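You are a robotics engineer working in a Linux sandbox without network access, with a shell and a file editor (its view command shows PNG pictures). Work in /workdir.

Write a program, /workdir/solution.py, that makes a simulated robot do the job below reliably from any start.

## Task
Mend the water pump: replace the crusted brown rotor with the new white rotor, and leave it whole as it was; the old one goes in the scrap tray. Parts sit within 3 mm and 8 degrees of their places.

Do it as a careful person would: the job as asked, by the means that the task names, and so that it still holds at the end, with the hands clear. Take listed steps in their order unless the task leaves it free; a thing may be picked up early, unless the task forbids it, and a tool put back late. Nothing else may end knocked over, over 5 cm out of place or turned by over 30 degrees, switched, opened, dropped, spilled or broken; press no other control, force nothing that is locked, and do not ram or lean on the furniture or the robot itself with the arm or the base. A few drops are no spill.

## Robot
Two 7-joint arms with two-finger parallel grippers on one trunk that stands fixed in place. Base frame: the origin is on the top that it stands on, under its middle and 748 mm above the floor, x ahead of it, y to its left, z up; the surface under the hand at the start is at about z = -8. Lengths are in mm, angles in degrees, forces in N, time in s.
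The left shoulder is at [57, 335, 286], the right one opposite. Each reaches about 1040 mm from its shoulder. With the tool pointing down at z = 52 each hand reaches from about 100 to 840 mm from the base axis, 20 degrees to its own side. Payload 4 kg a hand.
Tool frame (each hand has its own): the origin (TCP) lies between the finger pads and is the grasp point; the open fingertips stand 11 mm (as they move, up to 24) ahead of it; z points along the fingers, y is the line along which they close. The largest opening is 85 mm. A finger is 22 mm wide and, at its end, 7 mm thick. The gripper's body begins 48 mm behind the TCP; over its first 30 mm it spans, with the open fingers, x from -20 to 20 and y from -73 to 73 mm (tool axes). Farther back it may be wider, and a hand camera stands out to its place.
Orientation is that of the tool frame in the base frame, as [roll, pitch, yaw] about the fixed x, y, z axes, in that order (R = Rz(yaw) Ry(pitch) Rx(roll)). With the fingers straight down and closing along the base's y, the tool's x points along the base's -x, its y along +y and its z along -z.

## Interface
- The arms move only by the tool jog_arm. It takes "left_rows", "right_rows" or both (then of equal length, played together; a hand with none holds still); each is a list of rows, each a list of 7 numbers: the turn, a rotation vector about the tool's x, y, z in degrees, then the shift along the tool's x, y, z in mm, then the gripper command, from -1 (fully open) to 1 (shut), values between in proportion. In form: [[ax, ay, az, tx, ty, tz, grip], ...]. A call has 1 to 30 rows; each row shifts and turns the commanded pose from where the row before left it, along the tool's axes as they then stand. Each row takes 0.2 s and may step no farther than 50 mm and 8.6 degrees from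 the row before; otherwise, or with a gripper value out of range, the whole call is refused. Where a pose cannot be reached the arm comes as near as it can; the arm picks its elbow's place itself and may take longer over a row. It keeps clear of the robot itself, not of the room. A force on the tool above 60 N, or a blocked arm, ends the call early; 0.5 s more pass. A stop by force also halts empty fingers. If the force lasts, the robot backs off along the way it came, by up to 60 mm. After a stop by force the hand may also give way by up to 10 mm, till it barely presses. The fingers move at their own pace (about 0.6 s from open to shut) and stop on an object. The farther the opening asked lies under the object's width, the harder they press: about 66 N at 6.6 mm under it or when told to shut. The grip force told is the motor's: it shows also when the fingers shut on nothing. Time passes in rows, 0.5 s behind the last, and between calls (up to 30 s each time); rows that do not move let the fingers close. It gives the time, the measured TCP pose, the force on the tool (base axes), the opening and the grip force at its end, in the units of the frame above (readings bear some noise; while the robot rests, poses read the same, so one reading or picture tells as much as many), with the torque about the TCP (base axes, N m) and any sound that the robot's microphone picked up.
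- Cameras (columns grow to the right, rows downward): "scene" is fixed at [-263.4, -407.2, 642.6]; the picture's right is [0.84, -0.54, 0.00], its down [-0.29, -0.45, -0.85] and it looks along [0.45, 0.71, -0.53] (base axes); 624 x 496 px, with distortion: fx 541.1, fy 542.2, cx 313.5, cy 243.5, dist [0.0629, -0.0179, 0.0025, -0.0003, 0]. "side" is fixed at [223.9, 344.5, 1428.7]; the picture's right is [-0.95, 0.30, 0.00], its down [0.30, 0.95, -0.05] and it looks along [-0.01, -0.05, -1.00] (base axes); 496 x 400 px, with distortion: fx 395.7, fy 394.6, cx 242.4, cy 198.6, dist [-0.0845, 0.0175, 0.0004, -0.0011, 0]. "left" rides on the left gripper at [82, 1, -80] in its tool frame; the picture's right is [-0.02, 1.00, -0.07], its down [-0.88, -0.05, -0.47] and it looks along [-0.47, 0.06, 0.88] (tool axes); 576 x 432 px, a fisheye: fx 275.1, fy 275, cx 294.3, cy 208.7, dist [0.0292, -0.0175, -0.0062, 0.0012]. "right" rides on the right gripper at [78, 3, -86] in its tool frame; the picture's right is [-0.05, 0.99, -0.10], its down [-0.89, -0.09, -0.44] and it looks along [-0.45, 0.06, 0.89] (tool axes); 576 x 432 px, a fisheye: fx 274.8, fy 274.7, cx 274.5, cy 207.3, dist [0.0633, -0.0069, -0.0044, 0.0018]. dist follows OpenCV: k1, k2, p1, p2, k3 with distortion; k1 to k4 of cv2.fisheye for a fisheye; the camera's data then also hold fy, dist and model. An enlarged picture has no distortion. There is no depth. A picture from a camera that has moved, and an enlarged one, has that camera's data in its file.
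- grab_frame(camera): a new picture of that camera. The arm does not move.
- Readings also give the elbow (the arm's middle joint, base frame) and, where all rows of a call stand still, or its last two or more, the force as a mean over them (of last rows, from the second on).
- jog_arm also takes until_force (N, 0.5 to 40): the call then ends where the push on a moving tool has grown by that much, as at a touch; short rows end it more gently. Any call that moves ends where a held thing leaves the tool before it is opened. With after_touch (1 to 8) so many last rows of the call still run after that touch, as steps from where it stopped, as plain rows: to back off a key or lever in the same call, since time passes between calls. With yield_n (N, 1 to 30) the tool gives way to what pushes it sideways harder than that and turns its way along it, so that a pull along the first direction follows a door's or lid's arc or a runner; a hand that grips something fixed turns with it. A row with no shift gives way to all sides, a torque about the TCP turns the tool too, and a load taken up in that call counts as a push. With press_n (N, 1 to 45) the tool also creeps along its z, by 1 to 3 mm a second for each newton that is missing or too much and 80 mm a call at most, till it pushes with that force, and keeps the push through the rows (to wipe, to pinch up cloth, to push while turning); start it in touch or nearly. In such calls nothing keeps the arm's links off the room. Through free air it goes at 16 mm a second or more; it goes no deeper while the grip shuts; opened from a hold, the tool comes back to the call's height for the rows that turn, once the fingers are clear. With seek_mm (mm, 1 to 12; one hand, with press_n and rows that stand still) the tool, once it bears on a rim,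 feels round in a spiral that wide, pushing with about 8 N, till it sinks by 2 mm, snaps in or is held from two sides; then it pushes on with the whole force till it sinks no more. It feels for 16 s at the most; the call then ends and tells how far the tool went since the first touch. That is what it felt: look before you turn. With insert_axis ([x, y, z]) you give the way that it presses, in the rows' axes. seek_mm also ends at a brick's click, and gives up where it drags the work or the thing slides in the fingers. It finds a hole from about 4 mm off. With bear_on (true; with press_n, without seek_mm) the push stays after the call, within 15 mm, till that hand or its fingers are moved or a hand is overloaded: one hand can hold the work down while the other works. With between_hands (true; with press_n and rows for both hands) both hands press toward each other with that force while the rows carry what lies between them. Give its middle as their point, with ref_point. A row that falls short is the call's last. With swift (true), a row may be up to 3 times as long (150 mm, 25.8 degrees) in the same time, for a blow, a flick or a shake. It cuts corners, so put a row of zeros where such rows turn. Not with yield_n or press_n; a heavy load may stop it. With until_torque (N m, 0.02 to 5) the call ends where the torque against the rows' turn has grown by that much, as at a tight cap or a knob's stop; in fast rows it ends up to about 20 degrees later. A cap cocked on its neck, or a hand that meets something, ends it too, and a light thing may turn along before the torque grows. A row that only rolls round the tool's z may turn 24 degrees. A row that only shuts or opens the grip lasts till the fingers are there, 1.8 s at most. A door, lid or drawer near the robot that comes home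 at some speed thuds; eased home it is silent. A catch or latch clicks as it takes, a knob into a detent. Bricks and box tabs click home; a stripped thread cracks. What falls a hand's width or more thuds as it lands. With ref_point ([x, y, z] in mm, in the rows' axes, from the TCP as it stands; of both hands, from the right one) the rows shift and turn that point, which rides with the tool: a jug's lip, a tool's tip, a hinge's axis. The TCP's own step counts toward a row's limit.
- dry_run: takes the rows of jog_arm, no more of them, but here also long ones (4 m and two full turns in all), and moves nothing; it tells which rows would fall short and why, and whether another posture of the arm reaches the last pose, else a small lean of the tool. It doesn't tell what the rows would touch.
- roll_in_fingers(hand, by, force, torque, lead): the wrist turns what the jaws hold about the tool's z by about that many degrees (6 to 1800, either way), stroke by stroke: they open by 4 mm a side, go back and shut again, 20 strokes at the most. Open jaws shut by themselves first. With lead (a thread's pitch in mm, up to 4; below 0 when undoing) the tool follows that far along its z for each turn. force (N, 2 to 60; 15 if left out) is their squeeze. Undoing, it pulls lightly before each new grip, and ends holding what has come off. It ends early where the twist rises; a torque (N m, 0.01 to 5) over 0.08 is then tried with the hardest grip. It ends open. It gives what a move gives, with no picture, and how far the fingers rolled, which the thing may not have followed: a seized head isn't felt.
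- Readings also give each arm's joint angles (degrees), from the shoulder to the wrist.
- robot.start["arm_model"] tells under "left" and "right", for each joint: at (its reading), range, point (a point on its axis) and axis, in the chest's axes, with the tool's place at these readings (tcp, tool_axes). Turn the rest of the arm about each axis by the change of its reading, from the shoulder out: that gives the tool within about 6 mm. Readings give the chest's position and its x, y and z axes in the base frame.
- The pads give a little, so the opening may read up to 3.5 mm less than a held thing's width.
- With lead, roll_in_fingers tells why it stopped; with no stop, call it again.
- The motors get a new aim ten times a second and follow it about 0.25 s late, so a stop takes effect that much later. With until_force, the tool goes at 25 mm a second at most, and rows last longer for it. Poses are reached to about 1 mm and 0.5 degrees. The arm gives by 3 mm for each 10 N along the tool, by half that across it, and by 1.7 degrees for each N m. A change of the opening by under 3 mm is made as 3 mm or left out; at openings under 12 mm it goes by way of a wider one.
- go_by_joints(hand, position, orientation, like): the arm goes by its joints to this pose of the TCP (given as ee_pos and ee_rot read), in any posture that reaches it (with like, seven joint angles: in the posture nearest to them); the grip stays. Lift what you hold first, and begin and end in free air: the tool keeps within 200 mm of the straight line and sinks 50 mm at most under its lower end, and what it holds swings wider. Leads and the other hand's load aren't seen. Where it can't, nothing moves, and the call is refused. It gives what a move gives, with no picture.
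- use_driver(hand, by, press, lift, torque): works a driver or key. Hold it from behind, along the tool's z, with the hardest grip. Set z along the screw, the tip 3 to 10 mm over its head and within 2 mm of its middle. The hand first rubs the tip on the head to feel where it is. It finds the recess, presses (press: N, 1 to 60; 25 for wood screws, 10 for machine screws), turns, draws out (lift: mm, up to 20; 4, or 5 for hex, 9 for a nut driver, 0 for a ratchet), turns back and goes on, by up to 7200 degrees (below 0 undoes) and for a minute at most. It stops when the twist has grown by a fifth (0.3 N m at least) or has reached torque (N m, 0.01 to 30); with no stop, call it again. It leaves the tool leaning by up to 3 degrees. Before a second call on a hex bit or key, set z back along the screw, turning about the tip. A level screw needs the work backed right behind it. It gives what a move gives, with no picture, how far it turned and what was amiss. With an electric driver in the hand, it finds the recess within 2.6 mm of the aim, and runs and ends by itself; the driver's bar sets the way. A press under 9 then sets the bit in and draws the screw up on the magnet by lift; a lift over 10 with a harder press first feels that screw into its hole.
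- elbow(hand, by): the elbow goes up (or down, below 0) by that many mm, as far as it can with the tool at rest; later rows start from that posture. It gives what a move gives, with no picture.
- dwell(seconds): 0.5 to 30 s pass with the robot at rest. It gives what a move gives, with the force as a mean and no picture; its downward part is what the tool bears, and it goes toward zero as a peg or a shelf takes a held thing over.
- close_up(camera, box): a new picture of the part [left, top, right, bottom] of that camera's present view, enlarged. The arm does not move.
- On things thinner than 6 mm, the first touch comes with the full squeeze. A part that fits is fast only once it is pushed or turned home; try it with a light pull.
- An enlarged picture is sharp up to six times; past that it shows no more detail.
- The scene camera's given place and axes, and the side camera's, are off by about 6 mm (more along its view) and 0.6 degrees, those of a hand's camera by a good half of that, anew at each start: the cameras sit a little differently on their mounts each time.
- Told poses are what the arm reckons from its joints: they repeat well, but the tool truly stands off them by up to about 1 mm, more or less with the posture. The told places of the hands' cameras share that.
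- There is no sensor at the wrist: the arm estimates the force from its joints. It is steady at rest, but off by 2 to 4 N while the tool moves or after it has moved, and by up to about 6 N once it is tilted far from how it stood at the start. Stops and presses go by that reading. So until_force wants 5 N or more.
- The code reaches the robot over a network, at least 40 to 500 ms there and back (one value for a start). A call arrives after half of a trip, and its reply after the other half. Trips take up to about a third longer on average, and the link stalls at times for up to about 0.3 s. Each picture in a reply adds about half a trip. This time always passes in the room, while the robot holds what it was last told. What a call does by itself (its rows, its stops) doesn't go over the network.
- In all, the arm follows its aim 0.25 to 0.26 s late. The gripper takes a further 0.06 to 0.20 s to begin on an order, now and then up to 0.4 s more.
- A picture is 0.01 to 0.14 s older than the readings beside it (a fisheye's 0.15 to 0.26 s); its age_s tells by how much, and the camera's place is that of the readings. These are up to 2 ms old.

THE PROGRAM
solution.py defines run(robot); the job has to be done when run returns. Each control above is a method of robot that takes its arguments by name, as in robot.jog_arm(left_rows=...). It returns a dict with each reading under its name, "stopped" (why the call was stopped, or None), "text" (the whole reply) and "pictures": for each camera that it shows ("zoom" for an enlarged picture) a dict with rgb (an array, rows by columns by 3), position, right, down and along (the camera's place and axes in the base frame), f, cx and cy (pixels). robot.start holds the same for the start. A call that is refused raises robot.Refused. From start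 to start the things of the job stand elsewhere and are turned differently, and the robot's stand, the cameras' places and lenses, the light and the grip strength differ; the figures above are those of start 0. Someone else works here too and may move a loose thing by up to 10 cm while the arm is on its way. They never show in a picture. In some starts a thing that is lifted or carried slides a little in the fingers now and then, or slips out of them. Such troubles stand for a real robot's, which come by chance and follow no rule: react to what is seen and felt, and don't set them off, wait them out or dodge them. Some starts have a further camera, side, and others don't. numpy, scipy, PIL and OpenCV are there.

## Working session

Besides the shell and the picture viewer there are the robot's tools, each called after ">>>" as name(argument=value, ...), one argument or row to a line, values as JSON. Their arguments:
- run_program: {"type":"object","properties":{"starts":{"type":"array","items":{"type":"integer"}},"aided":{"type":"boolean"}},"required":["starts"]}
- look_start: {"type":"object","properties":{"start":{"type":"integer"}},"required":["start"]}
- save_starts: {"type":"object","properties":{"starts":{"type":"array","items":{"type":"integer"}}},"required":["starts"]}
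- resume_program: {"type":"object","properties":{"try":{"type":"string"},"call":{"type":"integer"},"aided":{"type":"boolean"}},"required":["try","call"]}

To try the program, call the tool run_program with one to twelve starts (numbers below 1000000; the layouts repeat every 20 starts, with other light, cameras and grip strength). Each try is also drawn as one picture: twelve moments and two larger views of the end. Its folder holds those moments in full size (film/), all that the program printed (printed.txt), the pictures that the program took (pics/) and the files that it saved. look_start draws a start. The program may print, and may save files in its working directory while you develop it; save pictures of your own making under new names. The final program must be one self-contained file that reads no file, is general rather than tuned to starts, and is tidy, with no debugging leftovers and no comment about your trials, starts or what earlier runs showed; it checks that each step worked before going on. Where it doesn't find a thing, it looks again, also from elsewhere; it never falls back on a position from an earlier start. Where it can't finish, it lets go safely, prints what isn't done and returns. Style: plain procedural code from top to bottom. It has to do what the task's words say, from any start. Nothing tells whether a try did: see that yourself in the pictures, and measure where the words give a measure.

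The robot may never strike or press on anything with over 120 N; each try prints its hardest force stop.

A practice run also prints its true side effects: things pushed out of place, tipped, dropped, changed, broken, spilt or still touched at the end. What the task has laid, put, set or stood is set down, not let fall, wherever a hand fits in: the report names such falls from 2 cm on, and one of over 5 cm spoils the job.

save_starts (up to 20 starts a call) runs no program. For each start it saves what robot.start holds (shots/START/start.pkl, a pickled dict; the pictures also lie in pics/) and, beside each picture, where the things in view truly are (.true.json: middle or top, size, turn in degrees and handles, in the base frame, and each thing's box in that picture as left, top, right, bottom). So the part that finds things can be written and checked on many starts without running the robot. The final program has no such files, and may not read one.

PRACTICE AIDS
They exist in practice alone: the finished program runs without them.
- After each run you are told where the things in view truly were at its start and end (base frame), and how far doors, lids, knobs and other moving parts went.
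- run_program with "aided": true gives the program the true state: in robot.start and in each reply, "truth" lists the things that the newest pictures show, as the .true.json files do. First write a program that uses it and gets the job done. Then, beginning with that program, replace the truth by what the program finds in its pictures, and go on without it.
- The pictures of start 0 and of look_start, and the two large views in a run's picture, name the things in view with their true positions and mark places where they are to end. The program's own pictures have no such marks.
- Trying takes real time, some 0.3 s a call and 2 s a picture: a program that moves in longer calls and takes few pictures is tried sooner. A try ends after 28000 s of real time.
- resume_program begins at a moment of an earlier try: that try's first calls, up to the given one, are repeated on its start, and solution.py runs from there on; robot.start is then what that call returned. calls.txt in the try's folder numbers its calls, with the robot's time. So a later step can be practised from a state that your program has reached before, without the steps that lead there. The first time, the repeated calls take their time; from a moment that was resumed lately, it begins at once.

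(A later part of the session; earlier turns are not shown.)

```bash
cd /workdir && cat src/h_find.py
```

```text
# ---------------------------------------------------------------- finding things

def view_poses(job, hand, place, height, yaw):
    """Tool poses from which the hand's camera sees a place, the handiest first."""
    def cost(choice):
        offset, turn = choice
        out = np.linalg.norm(place[:2] + offset - job.shoulder[hand][:2])
        return np.linalg.norm(offset) + 0.9 * abs(turn) + 2.5 * max(0, 270 - out)

    offsets = [np.zeros(2)] + [out * turned(z=way)[:2, 0] for out in (60, 130, 220) for way in range(0, 360, 45)]
    for offset, turn in sorted(itertools.product(offsets, range(-180, 180, 30)), key=cost):
        pose = pointing_down(place + [*offset, height], yaw + turn)
        camera = hand_camera(job, hand, pose)
        ray = (place - camera["position"]) @ pose[:3, :3]
        if (ray[0] + 0.52 * ray[2] > 0.33 * (height - 100) and in_frame(camera, project(camera, place), 60)
                and in_reach(job, hand, [pose], 25) and from_arm(job, hand, pose, np.zeros(2)) > 70 and pose[0, 3] > -60
                and beyond_table(job, pose) < 45 and clearance(job, [pose], hand_balls(85)) > 12):
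            yield pose


def look_at(job, hand, place, height, yaw=None):
    """Take a hand to where its camera sees a place; tells whether it could."""
    if yaw is None:
        yaw = arm_bearing(job, hand, place)
    poses = view_poses(job, hand, np.array(place, float), height, yaw)
    return any(travel(job, hand, pose) for pose in itertools.islice(poses, 5))


def within_arms(job):
    """The part of the map that the hands can work on."""
    reach = np.min([np.linalg.norm(MAP - shoulder[:2], axis=2) for shoulder in job.shoulder.values()], axis=0)
    return (reach < 700) & (MAP[..., 0] > -100)


def lookouts(job, place):
    """The empty hands, the one that is better placed to look at a place first."""
    def cost(hand):
        out = np.linalg.norm(job.shoulder[hand][:2] - place)
        cramped = out < 230 and calibrated(job, other(hand))
        return 4 * (out > 720) + 2 * cramped + 2 * len(job.bumps[hand]) + (hand != job.main)

    return sorted((hand for hand in HANDS if hand not in job.held), key=cost)


def roam(job, near, others=()):
    """Take a camera over some places, then over what it hasn't shown yet, the nearest first.
    Yields the hand that looks and its wide picture."""
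    unseen = np.exp(-np.linalg.norm(MAP - near, axis=2) / 200) * within_arms(job)
    unseen *= np.all([beside(block, MAP) > 20 for block in blocks(job)], axis=0)
    places = itertools.chain([near], others)
    for _ in range(18):
        unseen *= (job.beyond < 0) | ~job.charted
        place = next(places, next(peaks(cv2.GaussianBlur(unseen, (0, 0), 25), -1, 1)))
        unseen[np.linalg.norm(MAP - place, axis=2) < 90] *= 0.2
        hand = next((hand for hand in lookouts(job, place) if look_at(job, hand, [*place, job.table], 310)), None)
        if hand:
            picture = wide_picture(job, hand)
            shown = (depth_in(top_view(job, picture)[1]) > 35) & ~hidden_by(job, picture, blocks(job), 20)
            unseen[shown & (np.linalg.norm(MAP - picture["position"][:2], axis=2) < 280)] *= 0.05
            yield hand, picture


def spun(name, pose):
    """The pose at the turns about the part's axis that look different."""
    spins = (0, 10, -10, 20, -20, 30) if "vanes" in PARTS[name] else (0,)
    return [pose @ make_pose(0, turned(z=spin)) for spin in spins]


def sight(job, hand, name, pose, span, rise=0, tips=()):
    """Fit a part near a pose to a new picture; it may be off in height by rise, and perhaps tipped about
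    the fingers' closing line by one of the tips. Gives (match, pose)."""
    part = visible(job, name)
    picture = close_picture(job, hand, middle_of(part, pose), np.hypot(part["radius"], part["height"] / 2) + span + 3)
    starts = [shifted(start, z=z) for start in spun(name, pose) for z in range(-rise, rise + 1, 3)]
    fit = best_fit(part, starts, picture, span, (rise, 0))
    log_fit(job, "sight", name, picture, fit, pose) #DBG
    if tips and fit[0] < 0.9:
        x, y, z = tool_pose(job, hand)[:3, :3].T
        starts = [nudged(part, fit[1] if fit[0] > FOUND else pose, np.r_[0, 0, 0, tip * y]) for tip in tips]
        tipped = best_fit(part, starts, picture, span, (5, 5), np.array([x, z]))
        log_fit(job, "tipped", name, picture, tipped, pose) #DBG
        if tipped[0] > fit[0] + 0.06 and max(apart(tipped[1], fit[1])) > 1.3:
            return tipped
    return fit


def visible(job, name):
    """The part without the edges that the pump hides while the part is in it."""
    part = PARTS[name]
    if name in job.fitted and "vanes" in part:
        return dict(part, tubes=part["tubes"][1:], rims=part["rims"][2:])
    return part


def calibrate(job, hand, name, pose):
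    """Find how the hand's camera sits on its bracket, from several views of a part at a known height."""
    part, views = PARTS[name], []
    place, way = middle_of(part, pose), arm_bearing(job, hand, pose[:, 3])
    turn = np.copysign(100, wrap(yaw_and_swing(job.aim[hand])[0] - way))
    for height, aside, yaw in ((90, 0, way + turn), (170, 70, way), (90, 0, way - turn), (90, 0, way)):
        if look_at(job, hand, place + aside * turned(z=way + 180)[:, 0], height, yaw):
            score, seen = sight(job, hand, name, pose, 18, 15)
            if score > FOUND:
                views.append((hand_camera(job, hand, tool_pose(job, hand)), middle_of(part, seen)))
    if len(views) < 2:
        raise Mishap(f"the {name} isn't where it seemed to be")

    def misses(x):
        errors = [x[:6] / [4, 4, 8, 0.4, 0.4, 0.4]]
        for camera, seen in views:
            true = remounted(camera, x[:6])
            errors.append(((place + [*x[6:], 0] - true["position"]) @ camera_axes(true)
                           - (seen - camera["position"]) @ camera_axes(camera)) / 0.4)
        return np.concatenate(errors)

    x = least_squares(misses, np.zeros(8), loss="soft_l1").x
    log("calibrated", hand, x, misses(x)[6:] * 0.4) #DBG
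    job.mount[hand] = x[:6]
    return shifted(pose, *x[6:])


def touch_top(job, hand, pose):
    """The height of the strainer's top, by a light touch with shut fingers."""
    top = pointing_down(apply(pose, [0, 0, STRAINER["height"] + fingertip(12)]), yaw_and_swing(job.aim[hand])[0])
    set_opening(job, hand, 12)
    touched = travel(job, hand, shifted(top, z=26)) and move(job, hand, shifted(top, z=-20), 1.6, until_force=6)
    height = tool_pose(job, hand)[2, 3] - fingertip(12)
    move(job, hand, shifted(job.aim[hand], z=40))
    set_opening(job, hand, 85)
    if not touched:
        raise Mishap("the pump isn't where it seemed to be")
    return height


def hand_for(job, place):
    return min(HANDS, key=lambda hand: abs(np.linalg.norm(job.shoulder[hand][:2] - place[:2]) - 500))


def spot_pump(job):
    """The rough pose of the green strainer on the pump."""
    fixed = [picture for camera, picture in job.robot.start["pictures"].items() if camera not in HANDS]
    guesses = green_places(job, fixed + list(job.lens.values()))[:2] or [job.aim[job.main][:2, 3]]
    job.main, job.pump = hand_for(job, guesses[0]), None
    for hand, picture in roam(job, guesses[0], guesses[1:]):
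        job.tray = tray_in(job, picture) or job.tray
        for place in green_places(job, [picture])[:3]:
            score, pose = sight(job, hand, "strainer", make_pose([*place, job.table + STRAINER["seat"]]), 24, 24)
            if score > FOUND:
                job.pump = make_pose(pose[:3, 3], turned(z=pump_yaw(job, picture, pose[:2, 3])))
                chart(job, picture)
                return pose
        chart(job, picture)
    raise Missing("the pump is nowhere to be seen")


def find_pump(job):
    """Find the pump's exact place, and with it the table's height."""
    pose, seat = spot_pump(job), STRAINER["seat"]
    job.main = hand_for(job, pose[:, 3])
    for height in (260, 130):
        if not look_at(job, job.main, pose[:3, 3], height):
            raise Mishap("the pump is out of reach")
        score, pose = sight(job, job.main, "strainer", pose, 18, 15)
        if score < FOUND:
            raise Mishap("the pump isn't where it seemed to be")
    job.table = touch_top(job, job.main, pose) - seat - STRAINER["height"]
    place = calibrate(job, job.main, "strainer", make_pose([*pose[:2, 3], job.table + seat]))[:2, 3]
    look_at(job, job.main, [*place, job.table], 310)
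    picture = wide_picture(job, job.main)
    job.pump = make_pose([*place, job.table], turned(z=pump_yaw(job, picture, place)))
    chart(job, picture)
    log("pump", job.pump, "table", job.table) #DBG


def find_tray(job):
    near = job.pump[:2, 3] if job.tray is None else np.array(job.tray[:2])
    for _, picture in roam(job, near):
        tray = tray_in(job, picture)
        job.tray = tray or job.tray
        chart(job, picture)
        if tray:
            log("tray", tray) #DBG
            return
    raise Missing("the scrap tray is nowhere to be seen")


def resting(name, place, turn):
    """The pose of a part that rests, so turned, with its middle over a place."""
    part = PARTS[name]
    low = min(z * turn[2, 2] - radius * np.hypot(*turn[:2, 2]) for radius, z in [(0, 0), *part["rims"]])
    return make_pose(place - np.r_[turn[:2, 2] * part["height"] / 2, low], turn)


def looks_like(name, pose, picture):
    """Whether the picture shows a part's colours where the pose puts it."""
    part, a = PARTS[name], np.arange(24) * np.pi / 12
    points = [np.c_[0.7 * radius * np.cos(a), 0.7 * radius * np.sin(a), np.full(24, z)]
              for _, radius, low, high in part["tubes"][3 * ("halves" in part):] for z in np.arange(low + 1, high, 2)]
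    pixels, scale = project(picture, apply(pose, points)), pixels_per_mm(picture, pose[:3, 3])
    colours = np.log(picture["rgb"].astype(np.float32) + 25)
    fine, coarse = (sample(cv2.GaussianBlur(colours, (0, 0), blur * scale), pixels) for blur in (0.6, 1.2))
    look = np.r_[np.median(-np.diff(fine), axis=(0, 1)), np.median(abs((fine - coarse) @ [1, 0, -1]))]
    log("scores look", look * [100, 100, 1000]) #DBG
    return bool(np.all((LOOKS[name][0] <= look) & (look <= LOOKS[name][1])))


def plausible(job, name, fit, picture):
    """The fit of a strayed part, with no match if its colours are wrong or another part is known to be there."""
    score, pose = fit
    if name not in job.last_seen or score < 0.4:
        return fit
    taken = any(np.linalg.norm(middle_of(PARTS[part], place) - middle_of(PARTS[name], pose)) < 12
                for part, place in job.loose.items())
    return score * (not taken and looks_like(name, pose, picture)), pose


def identify(job, picture, name, place):
    """Fit a part, standing or lying near a place, to a picture. Gives (match, pose)."""
    part, standing = PARTS[name], resting(name, place, turned(z=job.facing.get(name, 0)))
    fits = [best_fit(part, spun(name, standing), picture, 21, (1, 0))]
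    for tilt in part["rests"] if fits[0][0] < SURE else ():
        headings = range(0, 360, 5 if tilt < 180 else 360)
        poses = [resting(name, place, turned(z=heading) @ turned(y=tilt)) for heading in headings]
        play = (1, 3 * (tilt < 180))
        fits.append(best_fit(part, spun(name, best_fit(part, poses, picture, 21, play)[1]), picture, 2, play))
    log("scores", [fit[0] * 100 for fit in fits]) #DBG
    fits = [plausible(job, name, fit, picture) for fit in fits]
    log_fit(job, "identify", name, picture, max(fits, key=first), make_pose(place)) #DBG
    return max(fits, key=first)


def nooks(job, picture):
    """Places in the tray and close round the pump, which a picture shows but the map doesn't."""
    x, y, yaw, length, width = job.tray
    tray = make_pose([x, y, job.table], turned(z=yaw))
    corners = np.array([[a, b, 1] for a in (-1, 1) for b in (-1, 1)])
    quarter = [(55, 22, BOARD), (19, 44, BOARD), (82, 21, 0), (21, 62, 0), (62, 60, 0)]
    places = np.vstack([apply(tray, corners * [0.4 * length, 0.4 * width, TRAY_FLOOR]),
                        *(apply(job.pump, corners * place) for place in quarter)])
    hidden = hidden_by(job, picture, [(*job.pump[:2, 3], bearing(job.pump[:, 0]), *PUMP_BLOCKS[1][3:])])
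    tops = {80, *(PARTS[name]["seat"] + PARTS[name]["height"] for name in job.fitted[:1])}
    return [*places[on_map(top_view(job, picture)[1] & ~hidden, places)], *(apply(job.pump, [0, 0, z]) for z in tops)]


def footing(job, picture, name, spot):
    """The place on the table under a part that covers a spot of the map."""
    eye = np.array(picture["position"])
    return np.r_[spot + (eye[:2] - spot) * PARTS[name]["radius"] / (eye[2] - job.table), job.table]


def likely_places(job, picture, name, tried):
    """Where in a wide picture a loose part may be, the likeliest first."""
    def rated(odds, place):
        return (odds + 0.02 * np.linalg.norm(place[:2] - near)
                + 8 * sum(np.linalg.norm((place - old) * [1, 1, 1.8]) < 25 for old in tried), place)

    near = job.last_seen.get(name, job.pump[:2, 3])
    depth = depth_in(chart(job, picture)) * within_arms(job)
    alone = patches(job.clutter | ~job.charted, 18 ** 2, 100 ** 2)
    doubt = abs(depth - PARTS[name]["radius"] - 3) + 0.2 * job.beyond.clip(0) - 6 * job.seen - 8 * alone
    choices = [rated(on_map(doubt, spot), footing(job, picture, name, spot)) for spot in peaks(depth, 9, 45)]
    choices = [choice for choice in sorted(choices, key=first)[:5] if choice[0] < 8 + len(tried)]
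    if name in job.last_seen:
        hideouts = [rated(5, place) for place in nooks(job, picture)]
        choices += [choice for choice in hideouts if choice[0] < 9 + len(tried) / 8]
    log_map(job, picture, [np.r_[p[:2], o] for o, p in sorted(choices, key=first)[:8]]) #DBG
    return [place for _, place in sorted(choices, key=first)]


def glimpses(job, name, near):
    """Places where the fixed cameras show a loose part."""
    for camera in sorted(set(job.robot.start["pictures"]) - set(HANDS)):
        wide = call(job, "grab_frame", camera=camera)["pictures"][camera]
        things = ~bare_table(*top_view(job, wide)) & ~hidden_by(job, wide, blocks(job), 10)
        on_table = within_arms(job) & ((job.beyond < 30) | ~job.charted)
        depth = depth_in(patches(opened(things, 7), 18 ** 2, 110 ** 2)) * on_table
        spots = sorted(peaks(depth, 9, 45), key=lambda spot: np.linalg.norm(spot - near))
        for place in (footing(job, wide, name, spot) for spot in spots[:8]):
            if in_frame(wide, project(wide, place), 6):
                score, pose = identify(job, with_edges(zoom(job, camera, wide, place + [0, 0, 20], 55)), name, place)
                if score > FOUND - 0.05:
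                    job.last_seen[name] = pose[:2, 3]
                    yield pose[:2, 3]


def inspect(job, hand, name, pose):
    """Fit a part anew from close by, allowing that it leans on something. Gives its pose, or None."""
    part = visible(job, name)
    middle = middle_of(part, pose)
    picture = look_at(job, hand, middle, 110) and close_picture(job, hand, middle, 50)
    score, found = best_fit(part, spun(name, pose), picture, 10, (1, 0))
    log_fit(job, "inspect", name, picture or None, (score, found), pose) #DBG
    if score < SURE:
        tips = [pose[:3, :2] @ tip for tip in itertools.product(range(-32, 33, 8), repeat=2) if np.hypot(*tip) < 33]
        starts = [nudged(part, pose, np.r_[0, 0, z, tip]) for tip in tips for z in (-8, 0, 8)]
        leaning = best_fit(part, spun(name, best_fit(part, starts, picture, 14, (6, 6))[1]), picture, 2, (6, 6))
        log_fit(job, "leaning", name, picture or None, leaning, pose) #DBG
        score, found = max((score, found), (leaning[0] - 0.06, leaning[1]), key=first)
    return found if plausible(job, name, (score, found), picture)[0] > FOUND + 0.03 else None


def on_pump(job, name):
    """Whether a part that was lost over the pump has dropped into its seat, or is stuck on the way there."""
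    seat = shifted(job.pump, z=PARTS[name]["seat"])
    job.fitted.insert(0, name)
    try:
        pose = inspect(job, job.main, name, shifted(seat, z=8))
    finally:
        job.fitted.remove(name)
    if pose is not None and pose[2, 3] < seat[2, 3] + 4 and tilt_of(pose) < 6:
        job.fitted.insert(0, name)
    elif pose is not None:
        job.loose[name] = pose
    return pose is not None


def recognise(job, hand, names, place):
    """The best (match, pose, name) of some parts in a new picture of a place."""
    picture = close_picture(job, hand, place + [0, 0, 20], 55)
    depths = (0,) if calibrated(job, hand) else (-7, 0, 7)
    return max(((*identify(job, remounted(picture, [0, 0, depth, 0, 0, 0]), name, place), name)
                for name in names for depth in depths if picture), key=first, default=(0, None, None))


def search(job, names, near, views):
    """Search the table for any of some parts; gives the name of the one that is found."""
    tried = list(job.empty)
    for hand, wide in roam(job, near, views):
        fits = []
        for place in likely_places(job, wide, names[0], tried):
            if not fits or fits[-1][0] < SURE - 0.08:
                tried.append(place)
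                fits.append(recognise(job, hand, names, place))
        for score, pose, name in sorted(fits, key=first, reverse=True)[:3]:
            if score < SURE:
                worth_it = score > FOUND - 0.08 + 0.003 * np.clip(on_map(job.beyond, pose[:, 3]), 0, 60)
                pose = inspect(job, hand, name, pose) if worth_it else None
            if pose is not None:
                job.loose[name], job.last_seen[name] = pose, pose[:2, 3]
                chart(job, wide)
                return name
    raise Missing(f"the {names[0]} is nowhere to be seen")


def find_part(job, name):
    """Find a part that isn't accounted for. The cover and the ring may turn out to have parted."""
    pump = job.pump[:2, 3]
    near, pieces = job.last_seen.get(name, pump), ["cover", "filter ring"] * ("halves" in PARTS[name])
    from_pump = np.linalg.norm(near - pump) if name in job.last_seen else np.inf
    if from_pump < 40 and on_pump(job, name):
        return
    over_pump = [pump - CAMERA_OUT * turned(z=arm_bearing(job, job.main, pump))[:2, 0]] * int(from_pump < 200)
    found = search(job, [name, *pieces], near, itertools.chain(over_pump, glimpses(job, name, near)))
    if found != name:
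        job.to_fit[-2:-1] = pieces
        job.last_seen.update({piece: near for piece in pieces if piece != found})
        raise Mishap("the ring has come off the cover")


def find_strays(job):
    for name in ["old rotor", *job.to_fit]:
        if name not in [*job.fitted, *job.loose, *map(first, job.held.values())]:
            find_part(job, name)
```

```bash
cd /workdir && cat src/i_task.py src/y_begin.py
```

```text
# ---------------------------------------------------------------- taking and putting parts

def whereabouts(job, name):
    return shifted(job.pump, z=PARTS[name]["seat"]) if name in job.fitted else job.loose[name]


def in_tray(job, name):
    return name in job.loose and beside((*job.tray, 0, 0), middle_of(PARTS[name], job.loose[name])) < -10


def endwise(load):
    """Whether the fingers close along the axis of a part that has this pose in the tool frame."""
    return abs(load[1, 2]) > 0.7


def width_of(name, load):
    """The part's width between the pads."""
    part = PARTS[name]
    if endwise(load):
        return part["height"]
    by_stem = "stem" in part and apply(np.linalg.inv(load), [0, 0, 20])[2] < part["stem"] + 6
    return 2 * part["tubes"][0][1] if by_stem else part["width"]


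def awkwardness(job, hand, name, tool, load):
    """A cost for gripping or leaving a part at a tool pose: little room for the hand or the arm, a long turn of
    the wrist, a lean. After setbacks, chance adds to it, so that other poses get their turn."""
    balls = np.vstack([hand_balls(width_of(name, load) + spare) for spare in (0, SPARE)])
    skip = ("pump", *job.fitted) if name in job.fitted else (name,)
    if over_table(job, tool, balls) < 2.5 or not in_reach(job, hand, [tool, shifted(tool, z=HOVER + 15)], 4):
        return np.inf
    room = clearance(job, [shifted(tool, z=z) for z in np.linspace(0, HOVER, 4)], balls, skip)
    trunk, other_arm = (from_arm(job, hand, tool, place) for place in (np.zeros(2), job.shoulder[other(hand)]))
    if room < 0.5 or trunk < 25:
        return np.inf
    turn, lean = abs(arm_posture(job, hand, [tool])[2][0]), 180 - tilt_of(tool)
    sideways = abs(tool[:3, 2] @ turned(z=arm_bearing(job, hand, tool[:, 3]))[:, 1])
    forearm = np.linspace(apply(tool, [0, 0, -HAND_LENGTH]), elbow_at(job, hand, tool), 8)
    overhang = np.minimum(on_map(job.beyond, forearm) + 60, TALLEST + 45 - forearm[:, 2]).max()
    beyond = beyond_table(job, tool)
    crowding = (12 * max(0, 12 - room) + 2 * max(0, 130 - trunk) + max(0, 220 - other_arm)
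                + max(0, beyond + lean) / 2 + 2 * np.clip(beyond + 25, 0, 60) + 4 * max(0, overhang))
    return crowding + turn / 2 + lean + 40 * sideways + job.chance.uniform(0, 25) * max(0, job.setbacks - 1)


def handiest(choices, costs):
    return [choices[i] for i in np.argsort(costs)[:10] if costs[i] < np.inf]


def approaches(job, hand, name, pose, manner):
    """Ways to close on a part: the grip's height on it, the bite, the tool's axes and their lean from the best."""
    part, tilt, heading = PARTS[name], tilt_of(pose), bearing(pose[:, 2])
    if manner != "anyhow" and (manner == "straight") != (tilt < 6):
        return
    best = (tilt if tilt < 110 else tilt - 90) / 2 * (manner == "righting")
    if 6 < tilt < 174:
        ways = [(heading, -1), (heading + 180, 1)]
    elif "vanes" in part:
        ways = [(bearing(pose[:, 0]) + turn, 1) for turn in range(0, 360, 60 if manner == "straight" else 15)]
    else:
        yaws = arm_bearing(job, hand, job.pump[:, 3]) + np.arange(0, 360, 20)
        ways = itertools.product(yaws, (1, -1) if best else (1,))
    for (yaw, side), lean in itertools.product(ways, (0,) if manner == "straight" else (0, 6, -6, 12, -12, 24, -24)):
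        axes = pointing_down(0, yaw, side * (best + lean))[:3, :3]
        yield part["hold" if manner == "straight" else "waist"], part["bite"], axes, lean
        if manner == "anyhow" and "stem" in part and tilt > 55:
            yield part["stem"], part["bite"], axes, lean
    if manner == "anyhow" and 55 < tilt < 125:
        for side, lean in itertools.product((1, -1), range(-48, 49, 12)):
            axes = turned(z=heading + 90 * side) @ turned(x=180 + side * (tilt - 90)) @ turned(y=lean)
            yield part["height"] / 2, 2.5, axes, lean


def grips(job, hand, name, pose, manner):
    """Tool poses in which the hand can grip a part, the handiest first. The manner is "straight" from above,
    "righting" (leaning so that the part can be turned up by a quarter) or "anyhow"."""
    tools, costs = [], []
    for height, bite, axes, lean in approaches(job, hand, name, pose, manner):
        tool = make_pose(apply(pose, [0, 0, height]), axes)
        width = width_of(name, shifted(np.linalg.inv(tool) @ pose, z=20))
        tool = tool @ make_pose([0, 0, bite - fingertip(width)])
        standing = shifted(np.linalg.inv(pose) @ tool, z=job.table)
        if manner != "righting" or tilt_of(pose) > 110 or over_table(job, standing, hand_balls(width)) > 3:
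            tools.append(tool)
            costs.append(awkwardness(job, hand, name, tool, np.linalg.inv(tool) @ pose) + 3 * abs(lean))
    return handiest(tools, costs)


def look_again(job, hand, name, pose, span):
    """A part's exact pose, close to where it was."""
    score, found = sight(job, hand, name, pose, span, tips=(0, 5, -5) * (name in job.last_seen))
    if score < FOUND:
        job.loose.pop(name, None)
        job.facing[name] = bearing(pose[:, 0])
        job.empty.append(np.r_[middle_of(PARTS[name], pose)[:2], job.table])
        raise Mishap(f"the {name} isn't where it was")
    if name in job.loose:
        job.loose[name] = found
    return found


def grasp(job, hand, name, manner):
    """Close a hand on a part; tells whether the hand could get at it."""
    part, pose = PARTS[name], whereabouts(job, name)
    if not calibrated(job, hand) and grips(job, hand, name, pose, manner):
        pose = calibrate(job, hand, name, job.loose.pop(name))
        job.loose[name] = pose
    for _ in range(3):
        tool = next((tool for tool in grips(job, hand, name, pose, manner)
                     if travel(job, hand, shifted(tool, z=HOVER), [tool])), None)
        if tool is None:
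            return False
        grip, width = np.linalg.inv(pose) @ tool, width_of(name, np.linalg.inv(tool) @ pose)
        set_opening(job, hand, width + SPARE)
        before, pose = pose, look_again(job, hand, name, pose, 12)
        if np.all(np.array(apart(before, pose)) < [4, 10]):
            break
    settle(job, hand, shifted(pose @ grip, z=HOVER), 1)
    if move(job, hand, pose @ grip, 5, until_force=9):
        raise Mishap(f"the fingers met something on their way to the {name}")
    jog(job, hand, [job.aim[hand]])
    score, seen = sight(job, hand, name, pose, 4, tips=(0, 5, -5) * (name in job.last_seen))
    if score > FOUND:
        pose = seen
    elif not job.setbacks:
        raise Mishap(f"the {name} doesn't show between the fingers")
    settle(job, hand, pose @ grip)
    set_opening(job, hand, width - 12)
    if abs(gap(job, hand) - width) > 4.5:
        set_opening(job, hand, width + SPARE)
        raise Mishap(f"the fingers missed the {name}")
    if name in job.fitted:
        job.pump[:2, 3] = (job.pump[:2, 3] + pose[:2, 3]) / 2
        job.fitted.remove(name)
    job.loose.pop(name, None)
    job.held[hand] = name, np.linalg.inv(tool_pose(job, hand)) @ pose
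    move(job, hand, shifted(job.aim[hand], z=16), 2.5)
    move(job, hand, shifted(job.aim[hand], z=part["guide"]), 8)
    return True


def check_load(job, hand):
    """See how the held part sits in the fingers now; tells whether that could be made out."""
    name, load = job.held[hand]
    if gap(job, hand) < job.opening[hand] + 1.6:
        lose(job, hand)
    score, pose = sight(job, hand, name, tool_pose(job, hand) @ load, 10, tips=range(-28, 29, 4))
    if score > FOUND:
        job.held[hand] = name, np.linalg.inv(tool_pose(job, hand)) @ pose
    return score > FOUND


def held_firmly(job, hand):
    """Whether the fingers are as far apart as the held part is wide."""
    return abs(gap(job, hand) - width_of(*job.held[hand])) < 4.5


def held_straight(job, hand):
    """Whether the held part is upright in the fingers, with their tips high enough to put it into the pump."""
    name, load = job.held[hand]
    part = PARTS[name]
    corners = apply(np.linalg.inv(load), [[x, 0, fingertip(part["width"])] for x in (-11, 11)])
    return held_firmly(job, hand) and tilt_of(load) > 165 and corners[:, 2].min() > part["hold"] - part["bite"] - 2.5


def placing(job, hand, place, yaw, tip=0):
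    """The tool pose, at a yaw, that rests the held part on a place, upright or tipped over."""
    name, load = job.held[hand]
    turn = turned(z=yaw) @ turned(y=tip) @ turned(z=-bearing(load[0 if endwise(load) else 1]) - 90)
    return resting(name, place, turn) @ np.linalg.inv(load)


def let_go(job, hand):
    name, load = job.held.pop(hand)
    job.last_seen[name] = (tool_pose(job, hand) @ load)[:2, 3]
    set_opening(job, hand, width_of(name, load) + SPARE)
    move(job, hand, shifted(job.aim[hand], z=HOVER), 15)


def lower(job, hand, place, yaw, tip):
    """Bring the held part down on a place, till it is felt to bear."""
    slack = (4 if check_load(job, hand) else 22) + 8 * max(0, job.setbacks - 1)
    tool = placing(job, hand, place, yaw, tip)
    move(job, hand, shifted(tool, z=LOW))
    touched = move(job, hand, shifted(tool, z=7), 5, until_force=9) or feel_down(job, hand, shifted(tool, z=-9))
    if not touched or offset(job, hand, tool)[2] > slack:
        raise Mishap(f"the {job.held[hand][0]} found no footing")


def rest_on(job, hand, places, lying):
    """Stand or lay the held part on one of some places, the first preferred; tells whether the hand got to any."""
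    name, load = job.held[hand]
    tips = np.outer(PARTS[name]["rests"], [1, -1]).ravel() if lying else (0, 11, -11)
    choices, costs = [], []
    for (rank, place), yaw, tip in itertools.product(enumerate(places), range(0, 360, 20), tips):
        tool = placing(job, hand, place, yaw, tip)
        cost = awkwardness(job, hand, name, tool, load) + 6 * rank + 8 * abs(tip)
        if cost < np.inf and (not lying or name == "old rotor" or grips(job, hand, name, tool @ load, "righting")):
            choices.append((tool, place, yaw, tip))
            costs.append(cost)
    for tool, place, yaw, tip in handiest(choices, costs):
        try:
            if not travel(job, hand, shifted(tool, z=LOW + 5), [tool]):
                continue
            lower(job, hand, place, yaw, tip)
        except Mishap:
            job.shunned.append(place[:2])
            raise
        job.loose[name] = placing(job, hand, place, yaw, tip * lying) @ job.held[hand][1]
        let_go(job, hand)
        return True
    return False


def put_down(job, hand, places):
    """Leave the held part on one of some places: upright if it can be done, though the old rotor may stay lying."""
    name, load = job.held[hand]
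    lying = name == "old rotor" and tilt_of(job.aim[hand] @ load) > 45
    return rest_on(job, hand, places, lying) or rest_on(job, hand, places, not lying)


def free_spots(job, hands):
    """Places with plenty of bare table round them that the hands can reach, the best first."""
    room = depth_in(job.seen & ~job.clutter & (job.beyond < 0))
    for block in blocks(job):
        room = np.minimum(room, beside(block, MAP) - 0.1 * min(block[6], 400))
    worth = room.clip(0, 75) - 0.1 * np.linalg.norm(MAP - job.pump[:2, 3], axis=2)
    worth -= 0.2 * (MAP[..., 0] - 300).clip(0) + 0.5 * (110 - MAP[..., 0]).clip(0)
    for place in job.shunned:
        worth -= 0.5 * (110 - np.linalg.norm(MAP - place, axis=2)).clip(0)
    for hand in hands:
        worth -= 0.5 * (abs(np.linalg.norm(MAP - job.shoulder[hand][:2], axis=2) - 470) - 120).clip(0)
    spots = itertools.islice(peaks(np.where(room > 36, worth, -999), -999, 45), 14)
    return [np.r_[spot, job.table] for spot in spots]


def park(job, *takers):
    """Leave what is held on a free spot, where its holder and the takers can reach it."""
    for hand, (name, _) in list(job.held.items()):
        if not put_down(job, hand, free_spots(job, {hand, *takers})):
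            raise Mishap(f"there is no room for the {name}")


def take(job, hands, name):
    """Grip a part in the best manner that one of the hands can; gives that hand, or None."""
    manners = ("straight", "anyhow", "righting") if name == "old rotor" else ("straight", "righting", "anyhow")
    return next((hand for manner in manners for hand in hands if grasp(job, hand, name, manner)), None)


def clear_round(job, name, place):
    """Move away the loose part next to one that no hand can get at. With no such part, dare to come closer to
    other things: the map errs on the safe side, and the fingers feel their way."""
    job.shunned.append(place)
    others = [(np.linalg.norm(pose[:2, 3] - place), part) for part, pose in job.loose.items() if part != name]
    for distance, neighbour in sorted(others):
        if distance < 120 and not in_tray(job, neighbour):
            pose = job.loose[neighbour]
            hands = lookouts(job, pose[:2, 3])
            if look_at(job, hands[0], pose[:3, 3], 150):
                look_again(job, hands[0], neighbour, pose, 14)
            if take(job, hands, neighbour):
                park(job, job.main)
                return
    job.relief[np.linalg.norm(MAP - place, axis=2) < 150] -= 15


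def pick_up(job, hand, name):
    """Take a part with a hand, or else with the other one; gives the hand that has it."""
    for _ in range(7):
        pose = whereabouts(job, name)
        holder = take(job, [job.main] if name in job.fitted else [hand, other(hand)], name)
        if holder:
            if holder != hand and (tilt_of(pose) < 6 or name == "old rotor"):
                job.shunned.append(pose[:2, 3])
            return holder
        clear_round(job, name, pose[:2, 3])
    raise Mishap(f"no hand can get at the {name}")


def fetch(job, name):
    """Get a part upright into the main hand, gripped from above; till that can be done, either hand moves it."""
    for _ in range(7):
        if job.main in job.held and job.held[job.main][0] == name and held_straight(job, job.main):
            return
        park(job, job.main)
        pick_up(job, job.main, name)
    raise Mishap(f"the {name} can't be stood up")


# ---------------------------------------------------------------- the steps of the job

def open_pump(job):
    """Pull off what lies over the old rotor, from the top down, and stand it on the table."""
    park(job)
    for name in job.fitted[:-1]:
        pick_up(job, job.main, name)
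        park(job)


def scrap_old_rotor(job):
    """Set the old rotor down in the middle of the tray, till it is seen there."""
    name = "old rotor"
    park(job)
    for _ in range(6):
        find_tray(job)
        if in_tray(job, name) and (job.scrapped or job.setbacks > 3):
            return
        place = np.array([*job.tray[:2], job.table + TRAY_FLOOR])
        tool = pointing_down(place + [0, 0, 57], arm_bearing(job, job.main, place))
        hand = job.main if in_reach(job, job.main, [tool], 10) else other(job.main)
        holder = pick_up(job, hand, name)
        job.scrapped = put_down(job, holder, [place])
        if job.scrapped:
            look_again(job, holder, name, job.loose[name], 6)
        else:
            park(job, hand)
    raise Mishap("the old rotor doesn't get into the scrap tray")


def insert(job, name):
    """Lower a part into its seat in the pump, turned as it was, and let it go."""
    hand, part = job.main, PARTS[name]
    fetch(job, name)
    seat, way = shifted(job.pump, z=part["seat"]), arm_bearing(job, hand, job.pump[:, 3])
    turn = wrap(yaw_and_swing(seat @ np.linalg.inv(job.held[hand][1]))[0] - way)
    for yaw in (way + ((turn + 30) % 60 - 30 if "vanes" in part else turn), way):
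        tool = placing(job, hand, seat[:3, 3], yaw)
        if travel(job, hand, shifted(tool, z=part["guide"] + 16), [tool]):
            break
    else:
        raise Mishap("the pump is out of reach")
    check_load(job, hand)
    if not held_straight(job, hand):
        raise Mishap(f"the {name} has slid in the fingers")
    tool = placing(job, hand, seat[:3, 3], yaw)
    settle(job, hand, shifted(tool, z=part["guide"] + 4))
    for _ in range(2):
        if offset(job, hand, tool)[2] > 3:
            feel_down(job, hand, shifted(tool, z=-3), 8)
            log("high", offset(job, hand, tool)) #DBG
    if offset(job, hand, tool)[2] > 3:
        jog(job, hand, [job.aim[hand]] * 10, press_n=9, seek_mm=4)
        log("sought", offset(job, hand, tool)) #DBG
        if offset(job, hand, tool)[2] > 3:
            # The part below may be the cause, or may come loose as this one is drawn back: fit that anew.
            job.to_fit[:0] = job.fitted[:1]
            raise Mishap(f"the {name} doesn't go in")
        job.pump[:2, 3] += offset(job, hand, tool)[:2] / 2
        move(job, hand, shifted(job.aim[hand], z=3))
    let_go(job, hand)
    job.fitted.insert(0, name)


def push_home(job, name):
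    """Press on a part in the pump with shut fingers, and feel that its top is as low as it should be."""
    hand, part = job.main, PARTS[name]
    top = apply(job.pump, [0, 0, part["seat"] + part["height"]])
    tool = pointing_down(top + [0, 0, fingertip(0)], yaw_and_swing(job.aim[hand])[0])
    set_opening(job, hand, 0)
    if not travel(job, hand, shifted(tool, z=10), [tool]):
        raise Mishap("the pump is out of reach")
    if not feel_down(job, hand, shifted(tool, z=-9)):
        job.fitted.remove(name)
        raise Mishap(f"the {name} isn't in the pump")
    log("top", tool_pose(job, hand)[:3, 3] - tool[:3, 3]) #DBG
    if offset(job, hand, tool)[2] < 3.5:
        jog(job, hand, [job.aim[hand]] * 10, press_n=44)
    proud = offset(job, hand, tool)[2]
    log("pressed", tool_pose(job, hand)[:3, 3] - tool[:3, 3]) #DBG
    move(job, hand, shifted(tool, z=HOVER), 8)
    if proud > (1.5 if job.heard[-1:] == ["snap"] or "snaps" not in part else 0.4):
        raise Mishap(f"the {name} doesn't go home")


def close_pump(job):
    """Fit the new rotor, and then what lay over the old one, from the bottom up."""
    while job.to_fit:
        name = job.to_fit[0]
        job.heard.clear()
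        insert(job, name)
        push_home(job, name)
        job.to_fit.remove(name)
        job.setbacks = 0


def lift_hands(job):
    for hand in HANDS:
        job.aim[hand] = tool_pose(job, hand)
        if job.aim[hand][2, 3] < CRUISE - 20:
            move(job, hand, shifted(job.aim[hand], z=min(HOVER, CRUISE - job.aim[hand][2, 3])), 8)


def attempt(job, step):
    """Do a step; if it goes wrong, find what has strayed and do it again from there."""
    job.setbacks = 0
    for tries_left in reversed(range(TRIES)):
        try:
            log("STEP", step.__name__) #DBG
            if job.setbacks:
                lift_hands(job)
            if step not in (find_pump, find_tray):
                find_strays(job)
            step(job)
            return
        except Mishap as mishap:
            log_mishap() #DBG
            job.setbacks = min(job.setbacks + 1, 5)
            if not tries_left or isinstance(mishap, Missing):
                raise


def withdraw(job):
    """Set down whatever is still held, and take the hands clear."""
    for hand in list(job.held):
        with suppress(Mishap):
            lift_hands(job)
            park(job, hand, [hand])
    for hand in list(job.held):
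        with suppress(Mishap):
            feel_down(job, hand, shifted(job.aim[hand], z=job.table - job.aim[hand][2, 3]))
            let_go(job, hand)
    with suppress(Mishap):
        lift_hands(job)


def begin(robot):
    """All that the program keeps in mind while it works."""
    nowhere = np.zeros(MAP.shape[:2], bool)
    job = SimpleNamespace(
        robot=robot, readings=dict(robot.start), heard=[], setbacks=0, chance=np.random.default_rng(0),
        # Each arm: its commanded pose and opening, its camera, its build, and where it has met something.
        aim={}, opening={}, lens={}, mount={}, shoulder={}, roll_sign={}, bumps={}, drawn_in=set(),
        # The table: its height, what stands on it, and the layers of its map.
        table=-8.0, pump=None, tray=None, charted=nowhere.copy(), seen=nowhere.copy(), clutter=nowhere.copy(),
        beyond=np.ones(nowhere.shape), relief=None, shunned=[], empty=[],
        # The parts: in a hand, on the table, in the pump (from the top down), and still to be fitted.
        held={}, loose={}, last_seen={}, facing={}, fitted=["strainer", "cover with the ring", "old rotor"],
        to_fit=["new rotor", "cover with the ring", "strainer"], scrapped=False)
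    chest = make_pose(robot.start["chest position"], np.array(robot.start["chest axes"]).T)
    for hand in HANDS:
        arm = robot.start["arm_model"][hand]
        job.aim[hand], job.opening[hand] = tool_pose(job, hand), 85
        job.mount[hand], job.bumps[hand] = np.zeros(6), []
        job.shoulder[hand] = apply(chest, [*arm["point"][0][:2], arm["point"][1][2]])
        job.roll_sign[hand] = -np.sign(np.dot(arm["axis"][6], arm["tool_axes"][2]))
    job.main = min(HANDS, key=lambda hand: abs(job.aim[hand][1, 3]))
    for hand in (other(job.main), job.main):
        job.lens[hand] = wide_picture(job, hand)
    for picture in robot.start["pictures"].values():
        job.tray = job.tray or tray_in(job, picture)
    for picture in job.lens.values():
        chart(job, picture)
    return job


def run(robot):
    job = begin(robot)
    try:
        draw_in(job, job.main)
        attempt(job, find_pump)
        attempt(job, find_tray)
        attempt(job, open_pump)
        attempt(job, scrap_old_rotor)
        attempt(job, close_pump)
        attempt(job, scrap_old_rotor)    # only a look, unless someone has moved it meanwhile
        print("The pump is mended and the old rotor is in the scrap tray.")
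    except Mishap as why:
        undone = ["the old rotor isn't in the scrap tray"] * (not in_tray(job, "old rotor"))
        undone += [f"the {name} isn't fitted" for name in job.to_fit]
        print(f"Stopped, as {why}. Not done: {'; '.join(undone) or 'the last check'}.")
    withdraw(job)
    log_end(job) #DBG
```

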